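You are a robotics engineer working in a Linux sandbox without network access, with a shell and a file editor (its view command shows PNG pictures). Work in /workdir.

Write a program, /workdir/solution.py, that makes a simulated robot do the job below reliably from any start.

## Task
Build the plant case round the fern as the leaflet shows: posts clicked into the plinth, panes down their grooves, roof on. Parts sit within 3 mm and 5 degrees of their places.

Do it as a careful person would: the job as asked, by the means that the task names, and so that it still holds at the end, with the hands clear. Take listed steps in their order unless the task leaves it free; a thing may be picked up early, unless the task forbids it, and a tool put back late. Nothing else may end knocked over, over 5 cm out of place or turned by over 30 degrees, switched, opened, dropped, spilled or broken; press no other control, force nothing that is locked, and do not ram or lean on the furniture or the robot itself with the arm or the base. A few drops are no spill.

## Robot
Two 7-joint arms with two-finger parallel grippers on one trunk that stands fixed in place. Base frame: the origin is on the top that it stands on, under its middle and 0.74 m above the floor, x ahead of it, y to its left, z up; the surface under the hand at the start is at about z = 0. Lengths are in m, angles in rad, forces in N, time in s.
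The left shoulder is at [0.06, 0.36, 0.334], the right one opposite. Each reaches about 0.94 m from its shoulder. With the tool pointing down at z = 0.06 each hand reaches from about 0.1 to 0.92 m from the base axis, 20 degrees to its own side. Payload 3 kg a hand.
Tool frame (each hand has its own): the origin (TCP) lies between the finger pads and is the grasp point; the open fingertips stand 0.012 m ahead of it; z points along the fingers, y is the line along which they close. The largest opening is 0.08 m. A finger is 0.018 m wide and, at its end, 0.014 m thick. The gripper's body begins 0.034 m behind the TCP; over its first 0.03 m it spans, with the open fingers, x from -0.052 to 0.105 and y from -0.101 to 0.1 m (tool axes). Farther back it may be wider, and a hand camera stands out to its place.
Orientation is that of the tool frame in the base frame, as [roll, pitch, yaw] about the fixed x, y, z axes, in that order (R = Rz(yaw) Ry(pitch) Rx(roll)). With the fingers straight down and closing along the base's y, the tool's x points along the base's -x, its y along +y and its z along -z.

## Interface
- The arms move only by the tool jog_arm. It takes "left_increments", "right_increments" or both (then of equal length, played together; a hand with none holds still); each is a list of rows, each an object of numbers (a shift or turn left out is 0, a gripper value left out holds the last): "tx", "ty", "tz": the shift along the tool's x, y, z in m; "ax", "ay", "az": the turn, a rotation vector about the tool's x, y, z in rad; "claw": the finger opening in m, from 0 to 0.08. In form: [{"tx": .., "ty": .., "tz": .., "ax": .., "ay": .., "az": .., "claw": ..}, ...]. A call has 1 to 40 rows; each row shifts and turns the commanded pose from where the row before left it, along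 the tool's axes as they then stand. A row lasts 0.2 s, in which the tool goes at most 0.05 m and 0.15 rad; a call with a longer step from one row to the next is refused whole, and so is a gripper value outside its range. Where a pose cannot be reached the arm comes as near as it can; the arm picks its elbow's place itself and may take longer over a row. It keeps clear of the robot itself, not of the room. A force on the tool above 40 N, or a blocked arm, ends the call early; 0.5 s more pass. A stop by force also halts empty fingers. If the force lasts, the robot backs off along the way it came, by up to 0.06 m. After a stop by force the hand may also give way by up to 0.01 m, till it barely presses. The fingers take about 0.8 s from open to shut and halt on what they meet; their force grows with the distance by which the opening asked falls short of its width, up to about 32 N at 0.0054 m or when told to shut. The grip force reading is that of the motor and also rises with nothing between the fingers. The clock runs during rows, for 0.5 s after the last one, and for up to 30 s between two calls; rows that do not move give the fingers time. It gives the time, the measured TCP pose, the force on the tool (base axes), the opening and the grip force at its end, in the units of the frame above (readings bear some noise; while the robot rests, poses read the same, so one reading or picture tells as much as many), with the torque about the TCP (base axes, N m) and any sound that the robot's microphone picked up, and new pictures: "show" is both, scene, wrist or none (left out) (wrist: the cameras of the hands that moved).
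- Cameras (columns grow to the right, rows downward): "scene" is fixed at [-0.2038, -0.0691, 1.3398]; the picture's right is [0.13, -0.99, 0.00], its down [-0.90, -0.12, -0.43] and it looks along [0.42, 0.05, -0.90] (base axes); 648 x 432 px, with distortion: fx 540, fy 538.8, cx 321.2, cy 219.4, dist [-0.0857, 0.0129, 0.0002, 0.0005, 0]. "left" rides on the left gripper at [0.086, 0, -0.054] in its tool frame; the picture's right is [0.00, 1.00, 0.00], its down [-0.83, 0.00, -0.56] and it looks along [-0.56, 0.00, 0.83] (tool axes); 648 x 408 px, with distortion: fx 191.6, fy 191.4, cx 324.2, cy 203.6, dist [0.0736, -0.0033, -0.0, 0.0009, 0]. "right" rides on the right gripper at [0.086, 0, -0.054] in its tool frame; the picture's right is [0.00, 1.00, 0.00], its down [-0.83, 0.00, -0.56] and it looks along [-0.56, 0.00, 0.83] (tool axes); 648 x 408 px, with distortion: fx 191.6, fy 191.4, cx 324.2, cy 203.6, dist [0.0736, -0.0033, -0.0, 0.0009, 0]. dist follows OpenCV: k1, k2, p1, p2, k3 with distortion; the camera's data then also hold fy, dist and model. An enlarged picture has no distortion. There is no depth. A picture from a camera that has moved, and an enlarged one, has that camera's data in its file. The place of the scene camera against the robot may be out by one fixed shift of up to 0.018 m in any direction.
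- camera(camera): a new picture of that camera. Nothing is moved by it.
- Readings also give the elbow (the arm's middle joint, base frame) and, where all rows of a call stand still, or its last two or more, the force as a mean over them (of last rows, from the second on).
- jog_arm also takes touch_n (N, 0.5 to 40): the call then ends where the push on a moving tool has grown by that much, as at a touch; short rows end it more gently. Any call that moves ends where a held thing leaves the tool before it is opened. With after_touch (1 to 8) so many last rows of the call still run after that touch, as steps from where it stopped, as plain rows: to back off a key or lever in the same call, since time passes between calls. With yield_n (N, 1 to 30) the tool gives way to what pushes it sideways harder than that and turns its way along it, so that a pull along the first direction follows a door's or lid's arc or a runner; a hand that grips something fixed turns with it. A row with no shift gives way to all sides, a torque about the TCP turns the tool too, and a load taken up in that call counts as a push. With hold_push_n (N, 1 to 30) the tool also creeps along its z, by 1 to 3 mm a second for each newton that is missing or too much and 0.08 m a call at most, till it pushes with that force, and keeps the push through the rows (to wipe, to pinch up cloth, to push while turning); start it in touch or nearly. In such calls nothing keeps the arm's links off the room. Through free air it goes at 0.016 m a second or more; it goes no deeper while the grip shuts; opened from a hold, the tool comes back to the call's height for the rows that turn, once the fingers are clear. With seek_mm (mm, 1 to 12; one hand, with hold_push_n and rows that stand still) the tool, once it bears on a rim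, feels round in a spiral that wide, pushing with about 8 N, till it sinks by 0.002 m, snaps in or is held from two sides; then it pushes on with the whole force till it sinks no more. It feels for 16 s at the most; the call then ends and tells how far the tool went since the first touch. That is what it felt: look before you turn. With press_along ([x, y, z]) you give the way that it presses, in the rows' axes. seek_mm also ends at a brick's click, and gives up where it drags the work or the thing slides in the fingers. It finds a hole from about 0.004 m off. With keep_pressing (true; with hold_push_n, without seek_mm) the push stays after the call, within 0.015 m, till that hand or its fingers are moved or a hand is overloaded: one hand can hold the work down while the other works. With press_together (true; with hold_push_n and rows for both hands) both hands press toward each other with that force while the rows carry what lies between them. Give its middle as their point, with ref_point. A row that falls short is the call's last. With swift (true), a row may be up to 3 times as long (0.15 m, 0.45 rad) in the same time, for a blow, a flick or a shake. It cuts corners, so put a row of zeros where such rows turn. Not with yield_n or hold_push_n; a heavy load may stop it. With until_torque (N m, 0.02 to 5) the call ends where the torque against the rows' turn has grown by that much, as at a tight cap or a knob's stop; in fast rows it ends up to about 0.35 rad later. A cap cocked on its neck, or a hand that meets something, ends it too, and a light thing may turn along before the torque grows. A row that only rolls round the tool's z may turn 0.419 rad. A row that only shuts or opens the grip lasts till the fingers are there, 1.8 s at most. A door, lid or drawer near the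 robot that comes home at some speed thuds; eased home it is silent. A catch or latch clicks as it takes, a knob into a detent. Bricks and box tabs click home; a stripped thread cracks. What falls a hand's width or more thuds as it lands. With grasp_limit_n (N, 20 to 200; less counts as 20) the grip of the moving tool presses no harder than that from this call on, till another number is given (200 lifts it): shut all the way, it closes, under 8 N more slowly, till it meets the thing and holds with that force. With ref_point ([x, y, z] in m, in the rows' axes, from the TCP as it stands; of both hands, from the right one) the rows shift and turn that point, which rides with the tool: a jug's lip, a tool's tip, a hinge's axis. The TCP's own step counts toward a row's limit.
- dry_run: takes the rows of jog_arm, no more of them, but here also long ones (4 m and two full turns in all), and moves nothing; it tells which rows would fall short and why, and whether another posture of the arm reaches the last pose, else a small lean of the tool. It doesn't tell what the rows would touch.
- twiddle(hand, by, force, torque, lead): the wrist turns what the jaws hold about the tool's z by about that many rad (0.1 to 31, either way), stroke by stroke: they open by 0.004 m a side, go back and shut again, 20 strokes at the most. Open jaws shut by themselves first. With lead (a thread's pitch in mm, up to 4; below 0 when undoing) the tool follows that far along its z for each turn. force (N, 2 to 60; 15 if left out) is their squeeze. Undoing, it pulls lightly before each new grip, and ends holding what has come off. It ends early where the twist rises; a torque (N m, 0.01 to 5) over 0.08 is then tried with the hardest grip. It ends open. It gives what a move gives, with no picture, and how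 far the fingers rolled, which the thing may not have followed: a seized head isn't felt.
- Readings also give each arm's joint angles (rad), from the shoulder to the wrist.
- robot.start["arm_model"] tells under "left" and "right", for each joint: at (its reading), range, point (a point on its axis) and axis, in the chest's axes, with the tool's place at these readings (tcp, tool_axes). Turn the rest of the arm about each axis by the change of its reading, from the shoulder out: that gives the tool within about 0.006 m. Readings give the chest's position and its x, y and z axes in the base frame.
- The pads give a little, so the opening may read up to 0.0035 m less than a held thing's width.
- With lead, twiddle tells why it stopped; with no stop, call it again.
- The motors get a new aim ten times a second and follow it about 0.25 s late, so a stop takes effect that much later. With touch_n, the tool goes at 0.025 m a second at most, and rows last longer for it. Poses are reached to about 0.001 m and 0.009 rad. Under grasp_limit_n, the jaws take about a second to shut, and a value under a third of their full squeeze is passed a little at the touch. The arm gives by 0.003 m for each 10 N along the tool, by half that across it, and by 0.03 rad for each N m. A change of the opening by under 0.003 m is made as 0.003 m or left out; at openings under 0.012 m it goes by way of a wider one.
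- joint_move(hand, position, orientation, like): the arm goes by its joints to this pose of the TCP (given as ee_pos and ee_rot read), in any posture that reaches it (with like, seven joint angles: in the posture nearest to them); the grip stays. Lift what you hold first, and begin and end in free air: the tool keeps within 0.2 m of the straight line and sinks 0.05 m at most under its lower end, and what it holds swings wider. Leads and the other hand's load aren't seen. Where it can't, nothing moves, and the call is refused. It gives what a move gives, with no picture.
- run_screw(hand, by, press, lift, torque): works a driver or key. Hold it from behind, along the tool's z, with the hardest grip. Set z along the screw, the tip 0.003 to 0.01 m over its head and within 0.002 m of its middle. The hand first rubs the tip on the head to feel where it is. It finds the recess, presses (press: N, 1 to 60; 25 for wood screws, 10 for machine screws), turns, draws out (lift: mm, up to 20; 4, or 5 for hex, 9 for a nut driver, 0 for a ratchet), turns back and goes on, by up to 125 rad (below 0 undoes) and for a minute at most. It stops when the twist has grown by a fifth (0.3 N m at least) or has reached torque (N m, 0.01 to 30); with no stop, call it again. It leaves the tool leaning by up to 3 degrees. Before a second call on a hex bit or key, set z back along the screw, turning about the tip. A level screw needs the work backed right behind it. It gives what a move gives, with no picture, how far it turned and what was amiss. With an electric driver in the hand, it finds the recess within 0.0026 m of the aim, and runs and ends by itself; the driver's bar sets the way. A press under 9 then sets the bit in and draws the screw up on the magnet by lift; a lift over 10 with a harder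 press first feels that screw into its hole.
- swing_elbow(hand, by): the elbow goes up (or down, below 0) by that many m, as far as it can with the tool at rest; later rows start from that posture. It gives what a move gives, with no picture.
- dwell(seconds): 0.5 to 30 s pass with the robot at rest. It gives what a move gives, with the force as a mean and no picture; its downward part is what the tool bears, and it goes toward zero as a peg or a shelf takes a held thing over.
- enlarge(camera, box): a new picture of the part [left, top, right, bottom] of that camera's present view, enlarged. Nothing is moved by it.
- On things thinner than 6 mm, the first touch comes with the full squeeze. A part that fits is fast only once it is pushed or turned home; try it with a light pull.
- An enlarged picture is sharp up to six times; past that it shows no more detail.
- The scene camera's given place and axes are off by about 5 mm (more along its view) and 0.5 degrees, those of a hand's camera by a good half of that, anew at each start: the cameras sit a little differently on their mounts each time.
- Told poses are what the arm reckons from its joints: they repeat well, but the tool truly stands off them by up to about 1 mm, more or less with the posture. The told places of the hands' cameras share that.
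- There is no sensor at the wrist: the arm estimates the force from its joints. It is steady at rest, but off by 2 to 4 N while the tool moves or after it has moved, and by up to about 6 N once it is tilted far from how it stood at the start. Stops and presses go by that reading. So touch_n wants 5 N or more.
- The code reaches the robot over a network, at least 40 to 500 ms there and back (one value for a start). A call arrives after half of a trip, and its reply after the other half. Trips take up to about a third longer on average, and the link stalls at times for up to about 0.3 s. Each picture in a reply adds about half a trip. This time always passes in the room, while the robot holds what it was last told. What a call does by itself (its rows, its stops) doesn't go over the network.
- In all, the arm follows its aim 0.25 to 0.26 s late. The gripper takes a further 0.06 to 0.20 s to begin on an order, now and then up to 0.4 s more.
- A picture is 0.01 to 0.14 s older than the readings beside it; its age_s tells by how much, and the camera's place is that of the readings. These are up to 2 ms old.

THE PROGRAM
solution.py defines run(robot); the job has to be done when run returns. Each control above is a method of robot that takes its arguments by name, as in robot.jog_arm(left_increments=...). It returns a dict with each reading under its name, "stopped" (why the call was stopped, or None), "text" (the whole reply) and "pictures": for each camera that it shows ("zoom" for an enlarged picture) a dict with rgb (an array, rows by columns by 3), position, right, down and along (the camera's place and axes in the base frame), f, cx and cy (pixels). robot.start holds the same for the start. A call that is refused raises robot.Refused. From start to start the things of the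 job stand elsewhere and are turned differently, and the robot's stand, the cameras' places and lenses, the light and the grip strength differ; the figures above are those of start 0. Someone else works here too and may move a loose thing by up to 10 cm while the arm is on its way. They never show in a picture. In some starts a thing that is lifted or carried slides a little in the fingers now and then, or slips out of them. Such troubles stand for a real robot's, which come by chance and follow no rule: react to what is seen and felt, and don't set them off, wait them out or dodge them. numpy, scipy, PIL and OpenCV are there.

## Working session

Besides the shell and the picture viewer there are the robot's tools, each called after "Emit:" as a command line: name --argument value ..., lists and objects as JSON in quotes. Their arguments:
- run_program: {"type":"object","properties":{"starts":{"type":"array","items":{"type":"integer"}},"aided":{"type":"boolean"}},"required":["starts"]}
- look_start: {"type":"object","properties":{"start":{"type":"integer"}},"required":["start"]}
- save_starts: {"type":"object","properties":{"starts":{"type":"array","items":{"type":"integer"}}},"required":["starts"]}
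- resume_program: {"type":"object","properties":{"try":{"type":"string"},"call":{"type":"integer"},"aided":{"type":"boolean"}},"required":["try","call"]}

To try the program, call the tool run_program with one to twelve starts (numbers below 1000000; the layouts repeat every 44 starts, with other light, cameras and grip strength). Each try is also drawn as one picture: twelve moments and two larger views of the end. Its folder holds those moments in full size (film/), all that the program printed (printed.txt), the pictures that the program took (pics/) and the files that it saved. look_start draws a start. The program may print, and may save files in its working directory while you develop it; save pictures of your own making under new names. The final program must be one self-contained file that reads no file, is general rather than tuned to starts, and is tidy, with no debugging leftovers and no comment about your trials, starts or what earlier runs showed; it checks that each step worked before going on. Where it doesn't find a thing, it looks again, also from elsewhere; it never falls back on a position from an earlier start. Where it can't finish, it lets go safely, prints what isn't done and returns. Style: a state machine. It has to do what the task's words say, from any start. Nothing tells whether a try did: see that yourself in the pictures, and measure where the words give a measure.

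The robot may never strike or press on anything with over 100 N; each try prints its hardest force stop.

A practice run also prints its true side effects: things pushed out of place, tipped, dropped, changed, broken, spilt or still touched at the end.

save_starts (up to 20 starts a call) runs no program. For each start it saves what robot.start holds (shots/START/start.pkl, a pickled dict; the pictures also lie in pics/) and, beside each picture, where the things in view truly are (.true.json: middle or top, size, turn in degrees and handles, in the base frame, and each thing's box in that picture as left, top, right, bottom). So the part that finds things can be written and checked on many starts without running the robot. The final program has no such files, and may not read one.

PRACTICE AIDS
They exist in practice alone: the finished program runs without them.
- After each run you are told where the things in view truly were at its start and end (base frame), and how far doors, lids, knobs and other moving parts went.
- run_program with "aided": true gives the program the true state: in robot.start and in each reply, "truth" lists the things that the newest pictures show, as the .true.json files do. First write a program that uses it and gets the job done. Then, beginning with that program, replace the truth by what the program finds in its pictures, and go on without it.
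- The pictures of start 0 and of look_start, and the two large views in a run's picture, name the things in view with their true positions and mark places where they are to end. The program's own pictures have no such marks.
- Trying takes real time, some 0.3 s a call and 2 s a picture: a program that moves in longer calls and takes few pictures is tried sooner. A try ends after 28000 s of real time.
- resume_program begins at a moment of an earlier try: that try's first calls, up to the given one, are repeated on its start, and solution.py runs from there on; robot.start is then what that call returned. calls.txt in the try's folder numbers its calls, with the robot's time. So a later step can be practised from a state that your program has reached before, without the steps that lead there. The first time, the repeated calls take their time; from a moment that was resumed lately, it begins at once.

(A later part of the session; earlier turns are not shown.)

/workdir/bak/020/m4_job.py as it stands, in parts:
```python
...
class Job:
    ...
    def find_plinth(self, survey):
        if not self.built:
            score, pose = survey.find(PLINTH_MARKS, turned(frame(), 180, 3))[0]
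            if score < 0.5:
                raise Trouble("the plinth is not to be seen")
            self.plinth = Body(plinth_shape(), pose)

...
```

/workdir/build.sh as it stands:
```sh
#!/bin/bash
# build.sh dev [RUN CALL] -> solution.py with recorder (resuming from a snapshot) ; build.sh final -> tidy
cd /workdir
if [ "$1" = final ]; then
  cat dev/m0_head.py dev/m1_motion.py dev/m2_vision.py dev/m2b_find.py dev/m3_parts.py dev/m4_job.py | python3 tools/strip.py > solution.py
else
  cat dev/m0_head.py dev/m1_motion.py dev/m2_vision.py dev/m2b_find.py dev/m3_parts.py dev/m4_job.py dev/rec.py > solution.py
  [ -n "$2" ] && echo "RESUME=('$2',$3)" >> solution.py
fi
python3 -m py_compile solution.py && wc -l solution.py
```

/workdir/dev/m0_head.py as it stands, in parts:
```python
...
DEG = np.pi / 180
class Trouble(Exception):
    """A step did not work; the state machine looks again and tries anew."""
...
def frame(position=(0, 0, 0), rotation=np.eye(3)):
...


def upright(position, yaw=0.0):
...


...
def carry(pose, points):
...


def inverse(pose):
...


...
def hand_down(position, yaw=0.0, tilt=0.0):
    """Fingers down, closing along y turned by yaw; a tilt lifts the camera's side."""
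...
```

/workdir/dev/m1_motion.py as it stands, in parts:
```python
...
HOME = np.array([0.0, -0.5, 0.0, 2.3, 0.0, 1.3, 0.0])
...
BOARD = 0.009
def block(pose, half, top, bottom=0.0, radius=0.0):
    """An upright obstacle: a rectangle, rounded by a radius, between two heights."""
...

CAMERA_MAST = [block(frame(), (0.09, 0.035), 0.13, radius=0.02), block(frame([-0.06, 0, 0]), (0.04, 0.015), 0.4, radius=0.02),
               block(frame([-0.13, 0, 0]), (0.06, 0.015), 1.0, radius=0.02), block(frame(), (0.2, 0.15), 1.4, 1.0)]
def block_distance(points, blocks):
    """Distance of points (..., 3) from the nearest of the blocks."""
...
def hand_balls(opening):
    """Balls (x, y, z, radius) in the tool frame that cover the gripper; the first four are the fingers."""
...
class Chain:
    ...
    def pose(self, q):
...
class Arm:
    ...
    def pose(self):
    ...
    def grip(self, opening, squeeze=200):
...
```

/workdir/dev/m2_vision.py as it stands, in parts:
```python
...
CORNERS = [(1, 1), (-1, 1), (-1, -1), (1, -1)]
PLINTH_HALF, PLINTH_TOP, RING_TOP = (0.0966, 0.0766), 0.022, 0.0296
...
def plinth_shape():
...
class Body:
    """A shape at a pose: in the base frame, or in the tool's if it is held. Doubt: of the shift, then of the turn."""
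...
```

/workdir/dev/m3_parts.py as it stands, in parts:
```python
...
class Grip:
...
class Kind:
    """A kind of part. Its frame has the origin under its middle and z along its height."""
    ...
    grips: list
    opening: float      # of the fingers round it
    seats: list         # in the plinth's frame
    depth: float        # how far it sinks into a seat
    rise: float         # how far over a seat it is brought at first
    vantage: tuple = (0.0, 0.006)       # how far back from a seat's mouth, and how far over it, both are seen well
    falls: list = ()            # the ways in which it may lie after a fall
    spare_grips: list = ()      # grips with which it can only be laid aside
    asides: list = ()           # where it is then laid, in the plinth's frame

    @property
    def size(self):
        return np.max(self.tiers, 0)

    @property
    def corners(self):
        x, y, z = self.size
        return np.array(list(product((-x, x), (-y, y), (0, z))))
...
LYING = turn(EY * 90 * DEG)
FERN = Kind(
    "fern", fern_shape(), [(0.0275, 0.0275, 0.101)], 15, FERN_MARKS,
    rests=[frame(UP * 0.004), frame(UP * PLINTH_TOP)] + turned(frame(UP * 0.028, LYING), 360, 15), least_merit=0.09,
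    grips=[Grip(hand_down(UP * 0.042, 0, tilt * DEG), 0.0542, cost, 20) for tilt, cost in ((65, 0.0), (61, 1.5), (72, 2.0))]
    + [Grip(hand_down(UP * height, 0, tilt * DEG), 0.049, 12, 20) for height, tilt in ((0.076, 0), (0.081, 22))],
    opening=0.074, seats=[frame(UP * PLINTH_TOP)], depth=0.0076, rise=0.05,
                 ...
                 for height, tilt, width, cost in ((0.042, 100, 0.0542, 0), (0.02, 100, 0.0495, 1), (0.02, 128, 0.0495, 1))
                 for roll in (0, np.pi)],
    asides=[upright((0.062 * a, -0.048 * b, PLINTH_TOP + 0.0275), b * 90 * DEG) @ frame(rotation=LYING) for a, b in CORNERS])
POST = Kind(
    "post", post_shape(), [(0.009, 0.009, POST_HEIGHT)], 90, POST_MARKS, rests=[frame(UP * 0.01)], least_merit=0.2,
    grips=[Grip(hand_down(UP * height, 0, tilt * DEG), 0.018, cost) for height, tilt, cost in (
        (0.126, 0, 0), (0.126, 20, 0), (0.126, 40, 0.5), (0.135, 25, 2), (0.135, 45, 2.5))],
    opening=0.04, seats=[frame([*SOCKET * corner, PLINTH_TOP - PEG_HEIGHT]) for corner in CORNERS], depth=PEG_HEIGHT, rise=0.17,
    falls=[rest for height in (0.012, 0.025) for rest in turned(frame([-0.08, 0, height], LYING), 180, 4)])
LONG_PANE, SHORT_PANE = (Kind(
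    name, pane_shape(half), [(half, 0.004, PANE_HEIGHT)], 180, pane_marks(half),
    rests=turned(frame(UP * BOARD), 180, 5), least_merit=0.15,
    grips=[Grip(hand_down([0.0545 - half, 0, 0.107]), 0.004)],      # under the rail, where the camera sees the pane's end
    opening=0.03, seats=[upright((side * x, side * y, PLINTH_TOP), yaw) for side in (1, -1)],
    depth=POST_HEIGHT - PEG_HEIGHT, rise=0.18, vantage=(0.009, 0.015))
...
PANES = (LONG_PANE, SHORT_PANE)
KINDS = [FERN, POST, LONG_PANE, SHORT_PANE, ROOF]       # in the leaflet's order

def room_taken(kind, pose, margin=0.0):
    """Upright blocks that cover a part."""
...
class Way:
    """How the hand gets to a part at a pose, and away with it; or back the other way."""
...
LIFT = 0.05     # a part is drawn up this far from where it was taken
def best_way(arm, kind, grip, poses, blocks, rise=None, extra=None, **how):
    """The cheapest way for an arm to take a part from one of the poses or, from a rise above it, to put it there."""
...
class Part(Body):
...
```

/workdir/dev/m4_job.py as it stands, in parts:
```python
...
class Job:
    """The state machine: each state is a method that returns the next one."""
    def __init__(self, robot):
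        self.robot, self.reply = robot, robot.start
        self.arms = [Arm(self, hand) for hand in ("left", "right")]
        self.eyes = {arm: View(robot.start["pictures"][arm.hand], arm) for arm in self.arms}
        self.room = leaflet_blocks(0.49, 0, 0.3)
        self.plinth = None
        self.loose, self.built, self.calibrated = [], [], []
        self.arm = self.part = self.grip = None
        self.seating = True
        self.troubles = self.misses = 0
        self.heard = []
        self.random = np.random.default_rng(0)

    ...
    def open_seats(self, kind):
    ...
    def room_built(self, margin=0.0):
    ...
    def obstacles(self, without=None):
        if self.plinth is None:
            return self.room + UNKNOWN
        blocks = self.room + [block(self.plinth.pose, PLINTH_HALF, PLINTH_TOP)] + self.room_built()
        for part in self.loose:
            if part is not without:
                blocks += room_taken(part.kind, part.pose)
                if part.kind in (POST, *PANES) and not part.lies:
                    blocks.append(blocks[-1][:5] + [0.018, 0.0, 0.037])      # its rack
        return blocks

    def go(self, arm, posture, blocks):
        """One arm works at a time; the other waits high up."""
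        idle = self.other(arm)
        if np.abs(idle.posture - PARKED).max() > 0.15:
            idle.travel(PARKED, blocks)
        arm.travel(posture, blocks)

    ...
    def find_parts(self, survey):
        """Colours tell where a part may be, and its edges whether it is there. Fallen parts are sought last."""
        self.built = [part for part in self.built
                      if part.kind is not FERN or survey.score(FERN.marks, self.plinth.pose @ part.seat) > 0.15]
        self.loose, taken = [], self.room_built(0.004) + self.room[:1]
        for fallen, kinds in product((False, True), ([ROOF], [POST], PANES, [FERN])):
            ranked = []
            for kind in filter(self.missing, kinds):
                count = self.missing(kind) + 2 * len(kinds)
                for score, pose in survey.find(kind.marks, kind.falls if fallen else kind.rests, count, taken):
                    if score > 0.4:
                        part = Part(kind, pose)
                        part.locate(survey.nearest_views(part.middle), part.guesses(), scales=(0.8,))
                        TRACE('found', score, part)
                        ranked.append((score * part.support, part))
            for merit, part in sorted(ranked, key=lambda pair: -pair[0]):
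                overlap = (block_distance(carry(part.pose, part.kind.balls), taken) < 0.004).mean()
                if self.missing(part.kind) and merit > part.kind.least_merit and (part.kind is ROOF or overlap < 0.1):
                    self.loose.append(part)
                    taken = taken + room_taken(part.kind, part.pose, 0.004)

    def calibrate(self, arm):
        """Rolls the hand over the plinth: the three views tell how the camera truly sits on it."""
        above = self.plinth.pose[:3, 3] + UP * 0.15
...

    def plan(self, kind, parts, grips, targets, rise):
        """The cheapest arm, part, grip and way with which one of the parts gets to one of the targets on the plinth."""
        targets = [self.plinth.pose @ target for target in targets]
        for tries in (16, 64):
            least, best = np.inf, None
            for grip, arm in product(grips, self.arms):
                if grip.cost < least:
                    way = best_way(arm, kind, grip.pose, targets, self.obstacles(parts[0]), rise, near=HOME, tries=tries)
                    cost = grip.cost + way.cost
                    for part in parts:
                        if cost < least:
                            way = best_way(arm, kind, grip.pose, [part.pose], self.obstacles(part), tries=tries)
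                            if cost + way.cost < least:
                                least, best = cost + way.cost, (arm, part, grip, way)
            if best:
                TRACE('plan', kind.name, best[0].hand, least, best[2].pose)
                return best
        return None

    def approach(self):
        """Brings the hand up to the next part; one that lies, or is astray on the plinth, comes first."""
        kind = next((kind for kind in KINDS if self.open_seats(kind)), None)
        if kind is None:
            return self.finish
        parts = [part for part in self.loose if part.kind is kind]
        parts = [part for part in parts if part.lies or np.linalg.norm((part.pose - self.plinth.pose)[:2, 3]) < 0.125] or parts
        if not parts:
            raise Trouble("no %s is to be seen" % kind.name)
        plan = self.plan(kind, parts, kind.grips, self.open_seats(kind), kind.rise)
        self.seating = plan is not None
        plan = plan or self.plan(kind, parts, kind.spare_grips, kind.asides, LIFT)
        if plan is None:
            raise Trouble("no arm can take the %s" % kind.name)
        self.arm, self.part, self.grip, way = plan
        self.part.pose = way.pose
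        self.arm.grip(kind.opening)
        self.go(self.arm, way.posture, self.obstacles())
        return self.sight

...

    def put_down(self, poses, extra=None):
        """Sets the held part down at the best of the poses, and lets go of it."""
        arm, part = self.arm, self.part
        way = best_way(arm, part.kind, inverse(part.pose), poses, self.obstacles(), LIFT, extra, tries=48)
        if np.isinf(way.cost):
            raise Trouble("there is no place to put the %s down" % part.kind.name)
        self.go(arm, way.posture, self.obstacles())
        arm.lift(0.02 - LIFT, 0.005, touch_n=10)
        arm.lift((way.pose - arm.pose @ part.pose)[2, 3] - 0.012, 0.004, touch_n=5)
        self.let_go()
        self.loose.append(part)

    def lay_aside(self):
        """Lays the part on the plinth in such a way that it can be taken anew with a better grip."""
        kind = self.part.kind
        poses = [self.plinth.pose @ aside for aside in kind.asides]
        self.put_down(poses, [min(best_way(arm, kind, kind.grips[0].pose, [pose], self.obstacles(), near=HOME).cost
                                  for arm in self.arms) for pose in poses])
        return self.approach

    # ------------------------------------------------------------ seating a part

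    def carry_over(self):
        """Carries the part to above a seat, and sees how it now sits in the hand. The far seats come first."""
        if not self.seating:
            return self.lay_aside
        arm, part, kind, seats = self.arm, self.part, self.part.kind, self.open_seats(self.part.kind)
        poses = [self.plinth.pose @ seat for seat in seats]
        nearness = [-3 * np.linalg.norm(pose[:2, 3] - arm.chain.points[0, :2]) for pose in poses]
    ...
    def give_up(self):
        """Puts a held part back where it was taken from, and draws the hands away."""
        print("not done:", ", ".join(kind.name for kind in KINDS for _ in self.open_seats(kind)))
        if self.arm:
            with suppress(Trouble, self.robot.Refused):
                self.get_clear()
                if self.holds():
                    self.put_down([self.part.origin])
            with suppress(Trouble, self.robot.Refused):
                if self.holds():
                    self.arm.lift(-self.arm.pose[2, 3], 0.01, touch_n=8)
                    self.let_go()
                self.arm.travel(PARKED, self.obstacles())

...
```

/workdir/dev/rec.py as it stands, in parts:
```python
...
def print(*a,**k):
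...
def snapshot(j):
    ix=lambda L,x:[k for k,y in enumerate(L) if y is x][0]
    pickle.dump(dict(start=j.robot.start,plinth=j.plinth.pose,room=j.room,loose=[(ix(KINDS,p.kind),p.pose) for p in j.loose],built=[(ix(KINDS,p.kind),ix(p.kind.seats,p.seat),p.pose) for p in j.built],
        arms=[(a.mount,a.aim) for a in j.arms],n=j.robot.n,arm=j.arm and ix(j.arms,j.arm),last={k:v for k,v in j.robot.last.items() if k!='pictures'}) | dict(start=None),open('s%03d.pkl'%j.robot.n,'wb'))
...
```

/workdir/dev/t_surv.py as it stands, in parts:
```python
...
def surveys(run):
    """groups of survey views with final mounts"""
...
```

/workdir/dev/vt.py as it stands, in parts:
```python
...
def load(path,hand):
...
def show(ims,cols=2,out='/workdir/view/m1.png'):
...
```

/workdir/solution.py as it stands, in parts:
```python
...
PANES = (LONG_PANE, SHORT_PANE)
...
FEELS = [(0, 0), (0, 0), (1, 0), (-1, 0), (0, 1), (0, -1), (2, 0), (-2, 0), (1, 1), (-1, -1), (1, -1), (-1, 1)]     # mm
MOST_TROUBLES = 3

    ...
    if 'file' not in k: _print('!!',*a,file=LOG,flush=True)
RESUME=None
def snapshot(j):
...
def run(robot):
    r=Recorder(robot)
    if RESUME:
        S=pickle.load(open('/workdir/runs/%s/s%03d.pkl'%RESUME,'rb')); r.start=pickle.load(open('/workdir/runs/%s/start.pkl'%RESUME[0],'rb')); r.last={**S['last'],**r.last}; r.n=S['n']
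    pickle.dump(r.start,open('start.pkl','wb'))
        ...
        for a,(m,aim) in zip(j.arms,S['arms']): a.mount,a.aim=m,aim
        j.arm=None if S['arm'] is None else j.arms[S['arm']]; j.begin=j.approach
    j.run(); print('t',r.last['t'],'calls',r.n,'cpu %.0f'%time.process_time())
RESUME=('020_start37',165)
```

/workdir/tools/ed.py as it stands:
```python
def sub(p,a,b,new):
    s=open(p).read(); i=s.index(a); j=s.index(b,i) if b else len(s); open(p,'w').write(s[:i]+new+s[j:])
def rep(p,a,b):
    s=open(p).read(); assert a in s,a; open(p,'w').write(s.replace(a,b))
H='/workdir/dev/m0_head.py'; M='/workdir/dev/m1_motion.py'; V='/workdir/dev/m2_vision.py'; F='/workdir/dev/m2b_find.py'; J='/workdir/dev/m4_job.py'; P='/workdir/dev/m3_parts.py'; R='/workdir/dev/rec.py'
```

```bash
cd /workdir
cat > dev/fake3.py <<'E'
exec(open('/workdir/dev/fake2.py').read())
def FIT(f): return f
def snapjob(run,n):
    S=pickle.load(open('/workdir/runs/%s/s%03d.pkl'%(run,n),'rb')); start=pickle.load(open('/workdir/runs/%s/start.pkl'%run,'rb'))
    j=Job(NS(start=start)); j.reply={**j.reply,**S['last']}; j.plinth=Body(plinth_shape(),S['plinth']); j.room=S['room']; j.loose=[Part(KINDS[k],p) for k,p in S['loose']]
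    for k,s,p in S['built']: b=Part(KINDS[k],p); b.seat=KINDS[k].seats[s]; j.built.append(b)
    for a,(m,aim) in zip(j.arms,S['arms']): a.mount,a.aim=m,aim
    return j
def tightest(tool,opening,blocks):
    b=hand_balls(opening); at=carry(tool,b[:,:3]); d=np.array([block_distance(at,[k]) for k in blocks])-b[:,3]
    k,i=np.unravel_index(d.argmin(),d.shape); return 'free %.4f ball %s block %s'%(d.min(),b[i],np.array(blocks[k]))
E
python3 - <<'E'
exec(open('/workdir/dev/fake3.py').read())
j=snapjob('020_start37',165); k=LONG_PANE; g=k.grips[0]
for p in j.loose:
    if p.kind is k:
        for a in j.arms: print(a.hand,best_way(a,k,g.pose,[p.pose],j.obstacles(p)).cost)
        print(tightest(p.pose@g.pose,k.opening,j.obstacles(p)))
for s in k.seats:
    for yaw in (0,np.pi): print(tightest(j.plinth.pose@s@upright((0,0,0),yaw)@g.pose,k.opening,j.obstacles()))
for a in j.arms: print(a.hand,best_way(a,k,g.pose,[j.plinth.pose@s for s in k.seats],j.obstacles(),k.rise,near=HOME).cost)
E
```

```text
left 2.1741760313489427
right 1.8624402059061176
free 0.0070 ball [ 0.     0.053 -0.056  0.025] block [ 0.432 -0.33   1.571  0.074  0.004  0.     0.     0.14 ]
left 2.324183238660231
right 2.0687138115007193
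free 0.0060 ball [ 0.     0.03  -0.02   0.014] block [ 0.378 -0.327  1.571  0.054  0.004  0.     0.     0.14 ]
free 0.0019 ball [ 0.    -0.021  0.003  0.01 ] block [0.396 0.016 0.206 0.028 0.028 0.    0.    0.123]
free 0.0018 ball [0.    0.021 0.003 0.01 ] block [0.396 0.016 0.206 0.028 0.028 0.    0.    0.123]
free 0.0017 ball [0.    0.021 0.003 0.01 ] block [0.396 0.016 0.206 0.028 0.028 0.    0.    0.123]
free 0.0017 ball [ 0.    -0.021  0.003  0.01 ] block [0.396 0.016 0.206 0.028 0.028 0.    0.    0.123]
left inf
right inf
```

```bash
cd /workdir; python3 - <<'E'
exec(open('/workdir/tools/ed.py').read())
rep(P,"[(0.0275, 0.0275, 0.101)], 15","[(0.0275, 0.0275, 0.051), (0.0245, 0.0245, 0.101)], 15")
rep(P,"opening=0.03, seats","opening=0.024, seats")
E
./build.sh dev 020_start37 165
```

```text
1722 solution.py
```

Emit:
resume_program --try "020_start37" --call 165 --aided true

```text
start 37: the program ran to its end; ended at 434 s after 141 calls; force stops 0; side effects: none; picture: runs/022_start37/film.png
truly, at the start (base frame, m): slate plinth middle [0.397, 0.018, 0.015], turned 12.0 degrees; potted button fern middle [0.243, -0.222, 0.06], turned 120.0 degrees; long pane middle [0.489, -0.325, 0.075], turned -90.0 degrees; short pane middle [0.324, -0.325, 0.075], turned -90.0 degrees; short pane middle [0.379, -0.325, 0.075], turned -90.0 degrees; long pane middle [0.434, -0.325, 0.075], turned -90.0 degrees; hipped roof middle [0.452, 0.303, 0.047], turned 175.0 degrees; corner post middle [0.263, 0.402, 0.087], turned -91.0 degrees; corner post middle [0.262, 0.332, 0.087], turned -91.0 degrees; corner post middle [0.26, 0.262, 0.087], turned -91.0 degrees; corner post middle [0.259, 0.192, 0.087], turned -91.0 degrees; case leaflet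 middle [0.641, -0.006, 0.133], turned -90.0 degrees; potted snake plant middle [0.652, 0.535, 0.289], turned 90.0 degrees; right case parts board middle [0.37, -0.325, 0.019], turned -90.0 degrees; left case parts board middle [0.366, 0.295, 0.014], turned -91.0 degrees; yellow cloth middle [0.447, 0.598, 0.025], its own corners [[0.515, 0.663, 0.001], [0.461, 0.578, 0.001], [0.366, 0.466, 0.001], [0.409, 0.691, 0.004]], 25% lying open
truly, at the end (base frame, m): slate plinth middle [0.397, 0.018, 0.015], turned 12.0 degrees; potted button fern middle [0.397, 0.018, 0.073], turned 131.0 degrees; long pane middle [0.409, -0.04, 0.088], turned 12.0 degrees; short pane middle [0.476, 0.034, 0.088], turned -78.0 degrees; short pane middle [0.319, 0.001, 0.088], turned -78.0 degrees; long pane middle [0.385, 0.076, 0.088], turned 12.0 degrees; hipped roof middle [0.397, 0.019, 0.188], turned -168.0 degrees; corner post middle [0.331, -0.057, 0.082], turned -78.0 degrees; corner post middle [0.306, 0.06, 0.082], turned -78.0 degrees; corner post middle [0.463, 0.093, 0.082], turned -75.0 degrees; corner post middle [0.487, -0.024, 0.082], turned 12.0 degrees
the case is built
t 434.1 calls 306 cpu 30
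```

```bash
cd /workdir; python3 tools/lg.py 022_start37 | grep -v "truth slate" | cut -c1-210; grep " take jog" runs/022_start37/log.txt | cut -c1-170 | head -8
```

```text
0 # plan long pane right 3.6446 [-20. 0. 107.] rot [180. 0. 180.] 
171 # sight <long pane [434. -326.3 9.4] rot [1.18 -0.09 -90.06] sup 0.53/0> 
171 truth long pane [0.434, -0.325, 0.075] yaw -90.0 tilt 1 mine-true [-1.4 -1.2 -0.2] yaw -90.1 tilt 1.2 
178 # both <case [396. 16.3 0.] rot [-0.01 0.03 11.85] sup 0.35/58> <long pane held [-17.7 0. 108.8] rot [-179.87 -0.53 179.25] sup 0.44/17> 
178 truth long pane [0.382, 0.075, 0.266] yaw 12.0 tilt 0 mine-true [-0.1 -0.5 -1.4] yaw 12.6 tilt 0.8 
182 # both <case [396.3 16.4 0.2] rot [-0.12 -0.02 11.8] sup 0.42/108> <long pane held [-17. -0.3 108.4] rot [-179.95 -0.23 179.5] sup 0.48/26> 
182 truth long pane [0.392, 0.076, 0.238] yaw 11.0 tilt 1 mine-true [-0.8 -0.6 -0.7] yaw 11.3 tilt 0.4 
187 # hover <long pane held [-17. -0.3 108.4] rot [-179.95 -0.23 179.5] sup 0.48/26> [-0.4256 -0.2783 -0.005] 
187 truth long pane [0.384, 0.076, 0.227] yaw 11.0 tilt 1 mine-true [-0.9 -0.9 -0.5] yaw 11.8 tilt 0.5 
188 # entered 0.0103 
189 # in mouth <long pane held [-17.3 -0. 109.] rot [-179.88 -0.57 179.34] sup 0.48/26> 
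189 truth long pane [0.384, 0.076, 0.213] yaw 11.0 tilt 0 mine-true [-0.2 0.2 -1.4] yaw 12.0 tilt 0.2 
191 # lowered -0.0015 
195 # check <case [396.2 16.5 0.2] rot [-0.04 0.02 11.8] sup 0.45/181> <long pane [384. 74.2 22.8] rot [-0.17 0.06 11.33] sup 0.44/30> [-0.1 -1. 0.7] rot [-0.12 0.04 -0.47] 
195 truth long pane [0.385, 0.076, 0.088] yaw 12.0 tilt 0 mine-true [-0.9 -1.6 0.3] yaw 11.3 tilt 0.2 
195 # plan long pane right 2.6638 [-20. 0. 107.] rot [180. 0. 180.] 
201 # sight <long pane [489.2 -326.3 9.1] rot [1.38 -0.16 -90.03] sup 0.53/0> 
201 truth long pane [0.488, -0.325, 0.075] yaw -90.0 tilt 1 mine-true [-0.4 -1.1 -0.5] yaw -90.0 tilt 1.4 
207 # both <case [396.6 16.6 -0.2] rot [-0.03 -0.03 11.82] sup 0.36/56> <long pane held [-19.8 0.4 106.9] rot [-179.73 0.62 179.29] sup 0.41/17> 
207 truth long pane [0.407, -0.042, 0.267] yaw 12.0 tilt 0 mine-true [0.7 0. 0.6] yaw 12.4 tilt 0.5 
211 # both <case [396.4 16.2 0.1] rot [-0.08 0.04 11.75] sup 0.47/109> <long pane held [-16.7 -0.1 108.9] rot [179.98 -0.69 179.29] sup 0.51/26> 
211 truth long pane [0.417, -0.04, 0.236] yaw 11.0 tilt 1 mine-true [-0.6 -0.6 -0.7] yaw 11.8 tilt 1.0 
215 # both <case [396.4 16.1 0.2] rot [-0.09 0.02 11.76] sup 0.47/109> <long pane held [-17. -0.3 109.9] rot [180. -0.79 179.47] sup 0.52/25> 
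215 truth long pane [0.418, -0.041, 0.239] yaw 11.0 tilt 0 mine-true [0.3 -0.2 -2.7] yaw 11.6 tilt 0.6 
220 # hover <long pane held [-17. -0.3 109.9] rot [180. -0.79 179.47] sup 0.52/25> [0.1333 0.2248 0.3087] 
220 truth long pane [0.409, -0.042, 0.229] yaw 11.0 tilt 1 mine-true [-0.2 -0.3 -1.9] yaw 11.6 tilt 0.1 
221 # entered 0.0104 
222 # in mouth <long pane held [-17.1 -0.3 110.4] rot [-179.99 -0.95 179.93] sup 0.52/25> 
222 truth long pane [0.409, -0.041, 0.215] yaw 11.0 tilt 1 mine-true [-0. -0.7 -3.1] yaw 11.4 tilt 0.3 
224 # lowered -0.0026 
228 # check <case [396.3 16.3 0.1] rot [-0.1 0.06 11.73] sup 0.45/174> <long pane [408.2 -42.8 22.9] rot [-0.21 0.09 11.39] sup 0.44/29> [-0.4 -0.4 0.7] rot [-0.11 0.03 -0.34] 
228 truth long pane [0.409, -0.04, 0.088] yaw 12.0 tilt 0 mine-true [-0.8 -2.6 0.4] yaw 11.4 tilt 0.2 
228 # plan short pane left 3.0288 [0. 0. 107.] rot [180. 0. 180.] 
237 # sight <short pane [324.5 -324.4 9.4] rot [1.32 -0.08 -90.04] sup 0.61/0> 
237 truth short pane [0.323, -0.325, 0.075] yaw -90.0 tilt 1 mine-true [0. 0.7 -0.1] yaw -90.0 tilt 1.3 
244 # both <case [396.9 18.9 0.5] rot [0.08 0.01 12.] sup 0.50/55> <short pane held [0.6 -0.5 107.3] rot [179.87 -0.11 179.92] sup 0.62/17> 
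244 truth short pane [0.474, 0.033, 0.267] yaw -79.0 tilt 0 mine-true [0. 0.3 0.5] yaw -78.5 tilt 0.2 
248 # both <case [396.8 18.5 0.2] rot [0.02 0.02 11.84] sup 0.55/111> <short pane held [0.5 -0.4 106.7] rot [179.85 0.1 -179.98] sup 0.65/28> 
248 truth short pane [0.478, 0.025, 0.238] yaw -78.0 tilt 0 mine-true [-0.6 1.6 0.7] yaw -78.0 tilt 0.3 
252 # hover <short pane held [0.5 -0.4 106.7] rot [179.85 0.1 -179.98] sup 0.65/28> [0.4219 -0.4355 0.3474] 
252 truth short pane [0.476, 0.034, 0.226] yaw -78.0 tilt 0 mine-true [-0.2 0.7 1.] yaw -78.0 tilt 0.3 
253 # entered 0.0102 
254 # in mouth <short pane held [0.1 -0.3 106.8] rot [179.88 0.25 179.92] sup 0.65/28> 
254 truth short pane [0.476, 0.034, 0.212] yaw -78.0 tilt 0 mine-true [-0.3 0.9 0.4] yaw -77.9 tilt 0.4 
256 lower jog left t 362.2 [0.4761, 0.0346, 0.1296] [3.136, 0.0, 1.779] F [-0.5, -1.5, 4.4] o 0.0041 {'touch_n': 7, 'e': '0.2 -0.2 4.5'} stopped in row 5 (left hand): touch 
256 # lowered 0.0007 
260 # check <case [396.6 18. 0.2] rot [0. -0.06 11.91] sup 0.57/146> <short pane [474.7 34.9 23.2] rot [-0.33 0.08 -78.22] sup 0.58/31> [-0.4 -0.1 0.9] rot [-0.39 0.08 -0.14] 
260 truth short pane [0.476, 0.034, 0.088] yaw -78.0 tilt 0 mine-true [-1. 0.9 0.7] yaw -78.2 tilt 0.3 
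260 # plan short pane left 1.4484 [0. 0. 107.] rot [180. 0. 180.] 
266 # sight <short pane [380.2 -324.2 9.4] rot [1.63 -0.11 -90.] sup 0.62/0> 
266 truth short pane [0.378, -0.325, 0.075] yaw -90.0 tilt 1 mine-true [0.4 0.9 -0.1] yaw -90.0 tilt 1.6 
272 # both <case [397.1 17.9 0.1] rot [-0.06 -0. 11.87] sup 0.45/53> <short pane held [0.6 -0.1 108.] rot [179.91 -0.15 -179.88] sup 0.59/17> 
272 truth short pane [0.318, 0.001, 0.267] yaw -78.0 tilt 0 mine-true [0.1 0.9 0.3] yaw -78.3 tilt 0.3 
275 # both <case [396.9 18. -0.] rot [-0.08 -0.03 11.9] sup 0.57/109> <short pane held [0.4 -0.2 107.9] rot [179.99 -0.1 -180.] sup 0.60/29> 
275 truth short pane [0.32, -0.009, 0.238] yaw -78.0 tilt 0 mine-true [-0.2 0.7 -0.1] yaw -78.2 tilt 0.2 
276 # hover <short pane held [0.4 -0.2 107.9] rot [179.99 -0.1 -180.] sup 0.60/29> [-0.2233 -0.0238 0.4399] 
276 truth short pane [0.319, 0.001, 0.227] yaw -78.0 tilt 0 mine-true [-0.6 0.2 -0.1] yaw -78.2 tilt 0.2 
277 # entered 0.0105 
278 # in mouth <short pane held [0.5 -0.1 108.] rot [-179.98 -0.15 179.92] sup 0.60/29> 
278 truth short pane [0.319, 0.001, 0.212] yaw -78.0 tilt 0 mine-true [-0.5 0.1 -0.1] yaw -78.1 tilt 0.3 
280 lower jog left t 397.3 [0.3186, 0.0013, 0.1302] [3.14, 0.0, 1.777] F [0.2, -0.5, 2.7] o 0.0041 {'touch_n': 7, 'e': '-0.2 0.4 4.2'} stopped in row 5 (left hand): touch 
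280 # lowered 0.0003 
284 # check <case [396.8 18. 0.4] rot [-0.02 0.03 11.83] sup 0.53/147> <short pane [318. 1.6 23.2] rot [-0.23 -0.03 -78.21] sup 0.55/32> [-0.1 -0.4 0.8] rot [-0.2 -0.02 -0.05] 
284 truth short pane [0.319, 0.001, 0.088] yaw -78.0 tilt 0 mine-true [-0.7 0.7 0.7] yaw -78.2 tilt 0.2 
284 # plan roof left 0.5552 [0. 0. 65.] rot [180. 0. -90.] 
288 # sight <roof [451.9 302.9 8.7] rot [0.1 -0.08 174.59] sup 0.73/0> 
288 truth hipped roof [0.452, 0.303, 0.047] yaw 175.0 tilt 0 mine-true [0. -0. -0.3] yaw 174.6 tilt 0.1 
296 # both <case [397.1 17.9 0.4] rot [-0.04 -0. 11.87] sup 0.45/17> <roof held [0.3 -0.3 65.6] rot [179.79 0.13 -89.8] sup 0.67/30> 
296 truth hipped roof [0.397, 0.018, 0.24] yaw -168.0 tilt 0 mine-true [0.5 0.4 -0.6] yaw -168.2 tilt 0.2 
298 # both <case [397.1 17.8 0.4] rot [-0.14 -0.01 11.85] sup 0.51/35> <roof held [0.3 0. 65.6] rot [179.76 0.07 -89.81] sup 0.64/30> 
298 truth hipped roof [0.404, -0.017, 0.211] yaw -168.0 tilt 0 mine-true [0.5 0.6 -0.8] yaw -168.2 tilt 0.3 
300 # hover <roof held [0.3 0. 65.6] rot [179.76 0.07 -89.81] sup 0.64/30> [0.0206 0.2206 -0.4079] 
300 truth hipped roof [0.397, 0.018, 0.2] yaw -168.0 tilt 1 mine-true [0.2 0.7 -1.] yaw -168.2 tilt 0.6 
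301 # entered 0.0080 
301 # lowered -0.0010 
305 # check <case [396.7 17.6 0.4] rot [-0.01 -0.01 11.77] sup 0.49/25> <roof [397.4 18.6 149.8] rot [0.09 -0.02 -168.19] sup 0.66/72> [-0.9 -0.8 -0.6] rot [0.08 -0.03 0.04] 
305 truth hipped roof [0.397, 0.019, 0.188] yaw -168.0 tilt 0 mine-true [0.5 -0.3 -0.2] yaw -168.2 tilt 0.1 
306!! the case is built 
306!! t 434.1 calls 306 cpu 30 
173 take jog right t 244.7 [0.4316, -0.3065, 0.1163] [3.126, 0.002, 1.573] F [-1.9, 0.3, 0.2] o 0.024 {'touch_n': 8, 'e': '-0.2 -0.4 -0.0'}  
174 take jog right t 246.0 [0.4318, -0.3066, 0.1164] [3.121, 0.002, 1.573] F [-1.5, 1.2, 1.3] o 0.0041 {'e': '0.0 -0.5 0.1'}  
175 take jog right t 247.3 [0.4319, -0.3058, 0.1666] [3.121, 0.002, 1.573] F [-2.2, 0.3, -0.8] o 0.0041 {'e': '0.1 0.3 0.3'}  
203 take jog right t 285.4 [0.4865, -0.3065, 0.1165] [3.117, 0.003, 1.571] F [-2.6, 0.6, 0.1] o 0.024 {'touch_n': 8, 'e': '-0.1 -0.5 0.5'}  
204 take jog right t 286.5 [0.4866, -0.3065, 0.1166] [3.115, 0.003, 1.572] F [-0.9, 0.7, 0.3] o 0.0041 {'e': '0.0 -0.5 0.6'}  
205 take jog right t 288.6 [0.4872, -0.3057, 0.1664] [3.119, 0.004, 1.571] F [-2.0, 0.6, -0.8] o 0.0041 {'e': '0.6 0.3 0.4'}  
239 take jog left t 337.7 [0.3223, -0.3246, 0.1166] [3.121, 0.002, 1.569] F [-0.2, -1.2, 4.2] o 0.024 {'touch_n': 8, 'e': '0.2 -0.4 0.2'}  
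240 take jog left t 338.8 [0.3225, -0.3245, 0.1165] [3.121, 0.002, 1.569] F [-0.4, -0.9, 4.2] o 0.0041 {'e': '0.4 -0.3 0.1'}  
```

```bash
cd /workdir; cat > /tmp/e4.py <<'E'
exec(open('/workdir/tools/ed.py').read())
rep(P,"    asides: list = ()           # where it is then laid, in the plinth's frame\n","")
sub(P,'''                 for roll in (0, np.pi)],
    asides=''',"POST = Kind(",'''                 for roll in (0, np.pi)])


def lying_grip(height, tilt, cost):
    """A grip on a lying post that keeps the fingertips off the bench."""
    back = 0.012 * abs(np.sin(tilt * DEG)) + 0.009 * abs(np.cos(tilt * DEG)) - 0.007
    return Grip(hand_down([np.sign(tilt) * back, 0, height], 0, tilt * DEG), 0.018, cost)


''')
rep(P,"(0.135, 25, 2), (0.135, 45, 2.5))],\n","(0.135, 25, 2), (0.135, 45, 2.5))]\n    + [lying_grip(0.126, -45, 8), lying_grip(0.11, -52, 9)],\n")
rep(P,"LYING), 180, 4)])\n","LYING), 180, 4)],\n    spare_grips=[lying_grip(height, tilt, 30 * abs(height - 0.08)) for height in (0.035, 0.08, 0.125) for tilt in (-90, 90)])\n")

rep(J,"        self.loose, self.built, self.calibrated = [], [], []\n","        self.loose, self.built, self.racks, self.calibrated = [], [], [], []\n")
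sub(J,"        blocks = self.room + [block(self.plinth.pose, PLINTH_HALF","    def go(self",'''        blocks = self.room + self.racks + [block(self.plinth.pose, PLINTH_HALF, PLINTH_TOP)] + self.room_built()
        return blocks + [one for part in self.loose if part is not without for one in room_taken(part.kind, part.pose)]

''')
rep(J,'''                    taken = taken + room_taken(part.kind, part.pose, 0.004)
''','''                    taken = taken + room_taken(part.kind, part.pose, 0.004)
                    if part.kind in RACKS and not fallen:
                        self.racks.append(block(part.pose, *RACKS[part.kind]))
''')
rep(P,"KINDS = [FERN,","RACKS = {POST: ((0.035, 0.035), 0.027), LONG_PANE: ((0.05, 0.016), 0.037), SHORT_PANE: ((0.04, 0.016), 0.037)}\nKINDS = [FERN,")
sub(J,"    def plan(self, kind, parts","        for tries in (16, 64):",'''    def asides(self, kind):
        """Where a part may be laid for a new grip: the fern on the plinth, a post on a free piece of the bench."""
        if kind is FERN:
            return [self.plinth.pose @ upright((0.062 * a, -0.048 * b, PLINTH_TOP + 0.0275), b * 90 * DEG) @ frame(rotation=LYING)
                    for a, b in CORNERS]
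        poses = [upright((x, y, BOARD + 0.009), yaw * DEG) @ frame([-0.075, 0, 0], LYING)
                 for x, y, yaw in product(np.arange(0.18, 0.43, 0.04), np.arange(-0.4, 0.41, 0.04), range(0, 360, 90))]
        room = np.array([block_distance(carry(pose, kind.balls), self.obstacles(self.part) + CAMERA_MAST
                                        + [arm.chain.column for arm in self.arms]).min() for pose in poses])
        free = np.flatnonzero(room >= min(0.04, np.sort(room)[-24]))
        return [poses[k] for k in self.random.permutation(free)[:24]]

    def plan(self, kind, parts, grips, targets, rise):
        """The cheapest arm, part, grip and way with which one of the parts gets to one of the targets."""
''')
rep(J,'''        plan = self.plan(kind, parts, kind.grips, self.open_seats(kind), kind.rise)
        self.seating = plan is not None
        plan = plan or self.plan(kind, parts, kind.spare_grips, kind.asides, LIFT)
''','''        plan = self.plan_seating(kind, parts)
        self.seating = plan is not None
        if plan is None and kind.spare_grips:
            plan = self.plan(kind, parts, kind.spare_grips, self.asides(kind), LIFT)
''')
rep(J,"    def approach(self):",'''    def plan_seating(self, kind, parts):
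        return self.plan(kind, parts, kind.grips, [self.plinth.pose @ seat for seat in self.open_seats(kind)], kind.rise)

    def approach(self):''')
sub(J,"    def put_down(self, poses","        if np.isinf(way.cost):\n            raise Trouble(\"there is no place",'''    def way_down(self, pose):
        return best_way(self.arm, self.part.kind, inverse(self.part.pose), [pose], self.obstacles(), LIFT, tries=48)

    def put_down(self, way):
        """Sets the held part down by touch, and lets go of it."""
        arm, part = self.arm, self.part
''')
sub(J,"    def lay_aside(self):","    # ------------------------------------------------------------ seating",'''    def lay_aside(self):
        """Lays the part down in such a way that it can be taken anew with a better grip."""
        kind = self.part.kind
        ways = {Part(kind, pose): self.way_down(pose) for pose in self.asides(kind)}
        places = sorted((place for place in ways if np.isfinite(ways[place].cost)), key=lambda place: ways[place].cost)
        plan = places and self.plan_seating(kind, places)
        self.put_down(ways[plan[1]] if plan else Way(np.inf))
        return self.approach

''')
rep(J,"self.put_down([self.part.origin])","self.put_down(self.way_down(self.part.origin))")
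rep(R,"room=j.room,","room=j.room,racks=j.racks,")
rep(R,"j.room=S['room'];","j.room=S['room']; j.racks=S.get('racks',[]);")
rep('/workdir/dev/fake3.py',"j.room=S['room'];","j.room=S['room']; j.racks=S.get('racks',[]);")
E
python3 /tmp/e4.py; ./build.sh dev; ls runs/020_start24/s*.pkl; grep -n "self.racks" dev/m4_job.py
python3 - <<'E'
exec(open('/workdir/dev/t_surv.py').read())
g=surveys('020_start16')[0]
show([cv2.resize(g[0].rgb[60:260,180:480,::-1].astype(np.uint8),None,fx=2.1,fy=2.1),cv2.resize(g[3].rgb[90:290,170:470,::-1].astype(np.uint8),None,fx=2.1,fy=2.1)],2)
E
```

```text
1745 solution.py
runs/020_start24/s031.pkl
runs/020_start24/s053.pkl
runs/020_start24/s077.pkl
runs/020_start24/s102.pkl
runs/020_start24/s134.pkl
runs/020_start24/s156.pkl
runs/020_start24/s185.pkl
runs/020_start24/start.pkl
27:        self.loose, self.built, self.racks, self.calibrated = [], [], [], []
73:        blocks = self.room + self.racks + [block(self.plinth.pose, PLINTH_HALF, PLINTH_TOP)] + self.room_built()
197:                        self.racks.append(block(part.pose, *RACKS[part.kind]))
```

View /workdir/view/m1.png

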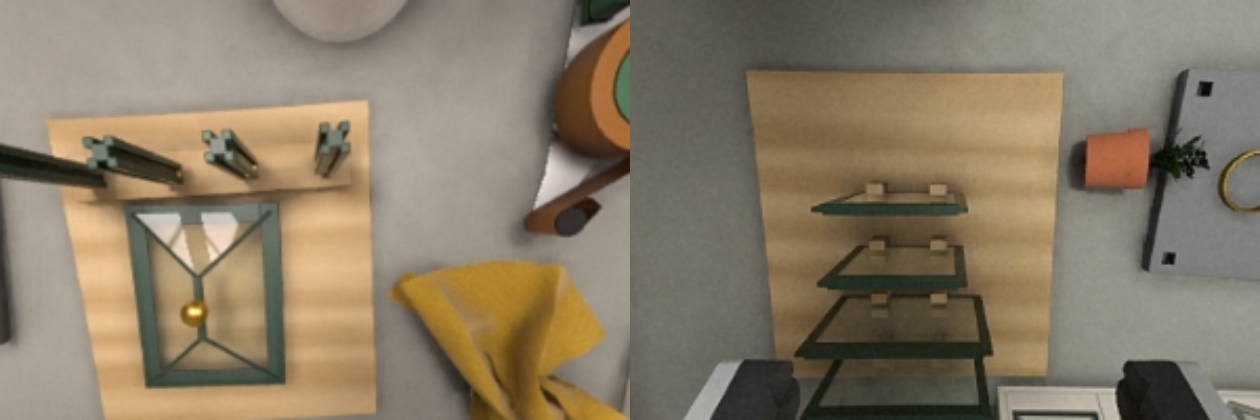

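```bash
cd /workdir; cat > /tmp/e5.py <<'E'
exec(open('/workdir/tools/ed.py').read())
rep(J,'''                    if part.kind in RACKS and not fallen:
                        self.racks.append(block(part.pose, *RACKS[part.kind]))
''','''        if not self.built:
            self.racks = [block(part.pose, *RACKS[part.kind]) for part in self.loose if part.kind in RACKS]
''')
rep(P,"RACKS = {POST: ((0.035, 0.035), 0.027), LONG_PANE: ((0.05, 0.016), 0.037), SHORT_PANE: ((0.04, 0.016), 0.037)}","RACKS = {POST: ((0.03, 0.03), 0.027), **dict.fromkeys(PANES, ((0.042, 0.015), 0.037))}      # half sizes, height")
rep(R,"j.racks=S.get('racks',[]);","j.racks=S.get('racks') or [block(p,*RACKS[KINDS[k]]) for k,p in pickle.load(open('/workdir/runs/%s/s031.pkl'%RESUME[0],'rb'))['loose'] if KINDS[k] in RACKS];")
rep(R,"j.begin=j.approach","j.begin=getattr(j,FIRST)")
rep(R,"RESUME=None","RESUME=None; FIRST='approach'")
rep(J,"MOST_TROUBLES = 3","MOST_TROUBLES = 6")
E
python3 /tmp/e5.py; ./build.sh dev 020_start24 102; echo "FIRST='survey'" >> solution.py; grep -n "^ *10[0-3]" runs/020_start24/calls.txt; python3 tools/lg.py 020_start24 100 103 -a | cut -c1-100
```

```text
1746 solution.py
100:100 160.8 s camera
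101:101 162.3 s joint_move
102:102 162.4 s camera
103:103 168.7 s joint_move
100 survey camera {'camera': 'right'} 
101 survey joi right t 162.3 [0.3427, -0.0584, 0.3363] [-3.135, -0.266, 3.14] F [2.2, -0.9, -0.2] o 
102 survey camera {'camera': 'right'} 
102 # plan post right 3.0020 [0. 0. 135.] rot [180. -45. 180.] 
103 approach joi right t 168.7 [0.2187, 0.3207, 0.2169] [-3.138, -0.785, 3.14] F [0.0, 0.9, 0.2] o 0
```

Emit:
resume_program --try "020_start24" --call 102 --aided true

```text
start 24: the program ran to its end; ended at 506 s after 153 calls; force stops 0; side effects: none; picture: runs/023_start24/film.png
truly, at the start (base frame, m): slate plinth middle [0.367, -0.039, 0.015], turned -86.0 degrees; potted button fern middle [0.066, -0.172, 0.051], turned -71.0 degrees; long pane middle [0.439, -0.325, 0.075], turned -90.0 degrees; short pane middle [0.274, -0.325, 0.075], turned -90.0 degrees; short pane middle [0.329, -0.325, 0.075], turned -90.0 degrees; long pane middle [0.384, -0.325, 0.075], turned -90.0 degrees; hipped roof middle [0.424, 0.323, 0.047], turned 146.0 degrees; corner post middle [0.215, 0.39, 0.087], turned -90.0 degrees; corner post middle [0.215, 0.32, 0.087], turned -90.0 degrees; corner post middle [0.215, 0.25, 0.087], turned -90.0 degrees; corner post middle [0.215, 0.18, 0.087], turned -90.0 degrees; potted snake plant middle [0.602, 0.535, 0.289], turned 90.0 degrees; case leaflet middle [0.59, -0.02, 0.133], turned -90.0 degrees; right case parts board middle [0.32, -0.325, 0.019], turned -90.0 degrees; left case parts board middle [0.32, 0.285, 0.014], turned -90.0 degrees; yellow cloth middle [0.397, 0.598, 0.025], its own corners [[0.465, 0.663, 0.001], [0.411, 0.578, 0.001], [0.316, 0.466, 0.001], [0.359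, 0.691, 0.004]], 25% lying open
truly, at the end (base frame, m): slate plinth middle [0.368, -0.039, 0.015], turned -86.0 degrees; potted button fern middle [0.367, -0.039, 0.073], turned -52.0 degrees; long pane middle [0.439, -0.325, 0.075], turned -90.0 degrees; short pane middle [0.274, -0.325, 0.075], turned -90.0 degrees; short pane middle [0.329, -0.325, 0.075], turned -90.0 degrees; long pane middle [0.384, -0.325, 0.075], turned -90.0 degrees; hipped roof middle [0.424, 0.324, 0.047], turned 146.0 degrees; corner post middle [0.433, -0.115, 0.082], turned 4.0 degrees; corner post middle [0.313, -0.123, 0.082], turned -86.0 degrees; corner post middle [0.418, 0.204, 0.018], turned -179.0 degrees; corner post middle [0.422, 0.045, 0.082], turned -86.0 degrees; case leaflet middle [0.59, -0.02, 0.133], turned -90.0 degrees; right case parts board middle [0.32, -0.325, 0.019], turned -90.0 degrees
approach: no post is to be seen
approach: no arm can take the post
approach: no arm can take the post
approach: no arm can take the post
approach: no arm can take the post
approach: no arm can take the post
not done: post, long pane, long pane, short pane, short pane, roof
t 506.2 calls 255 cpu 156
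```

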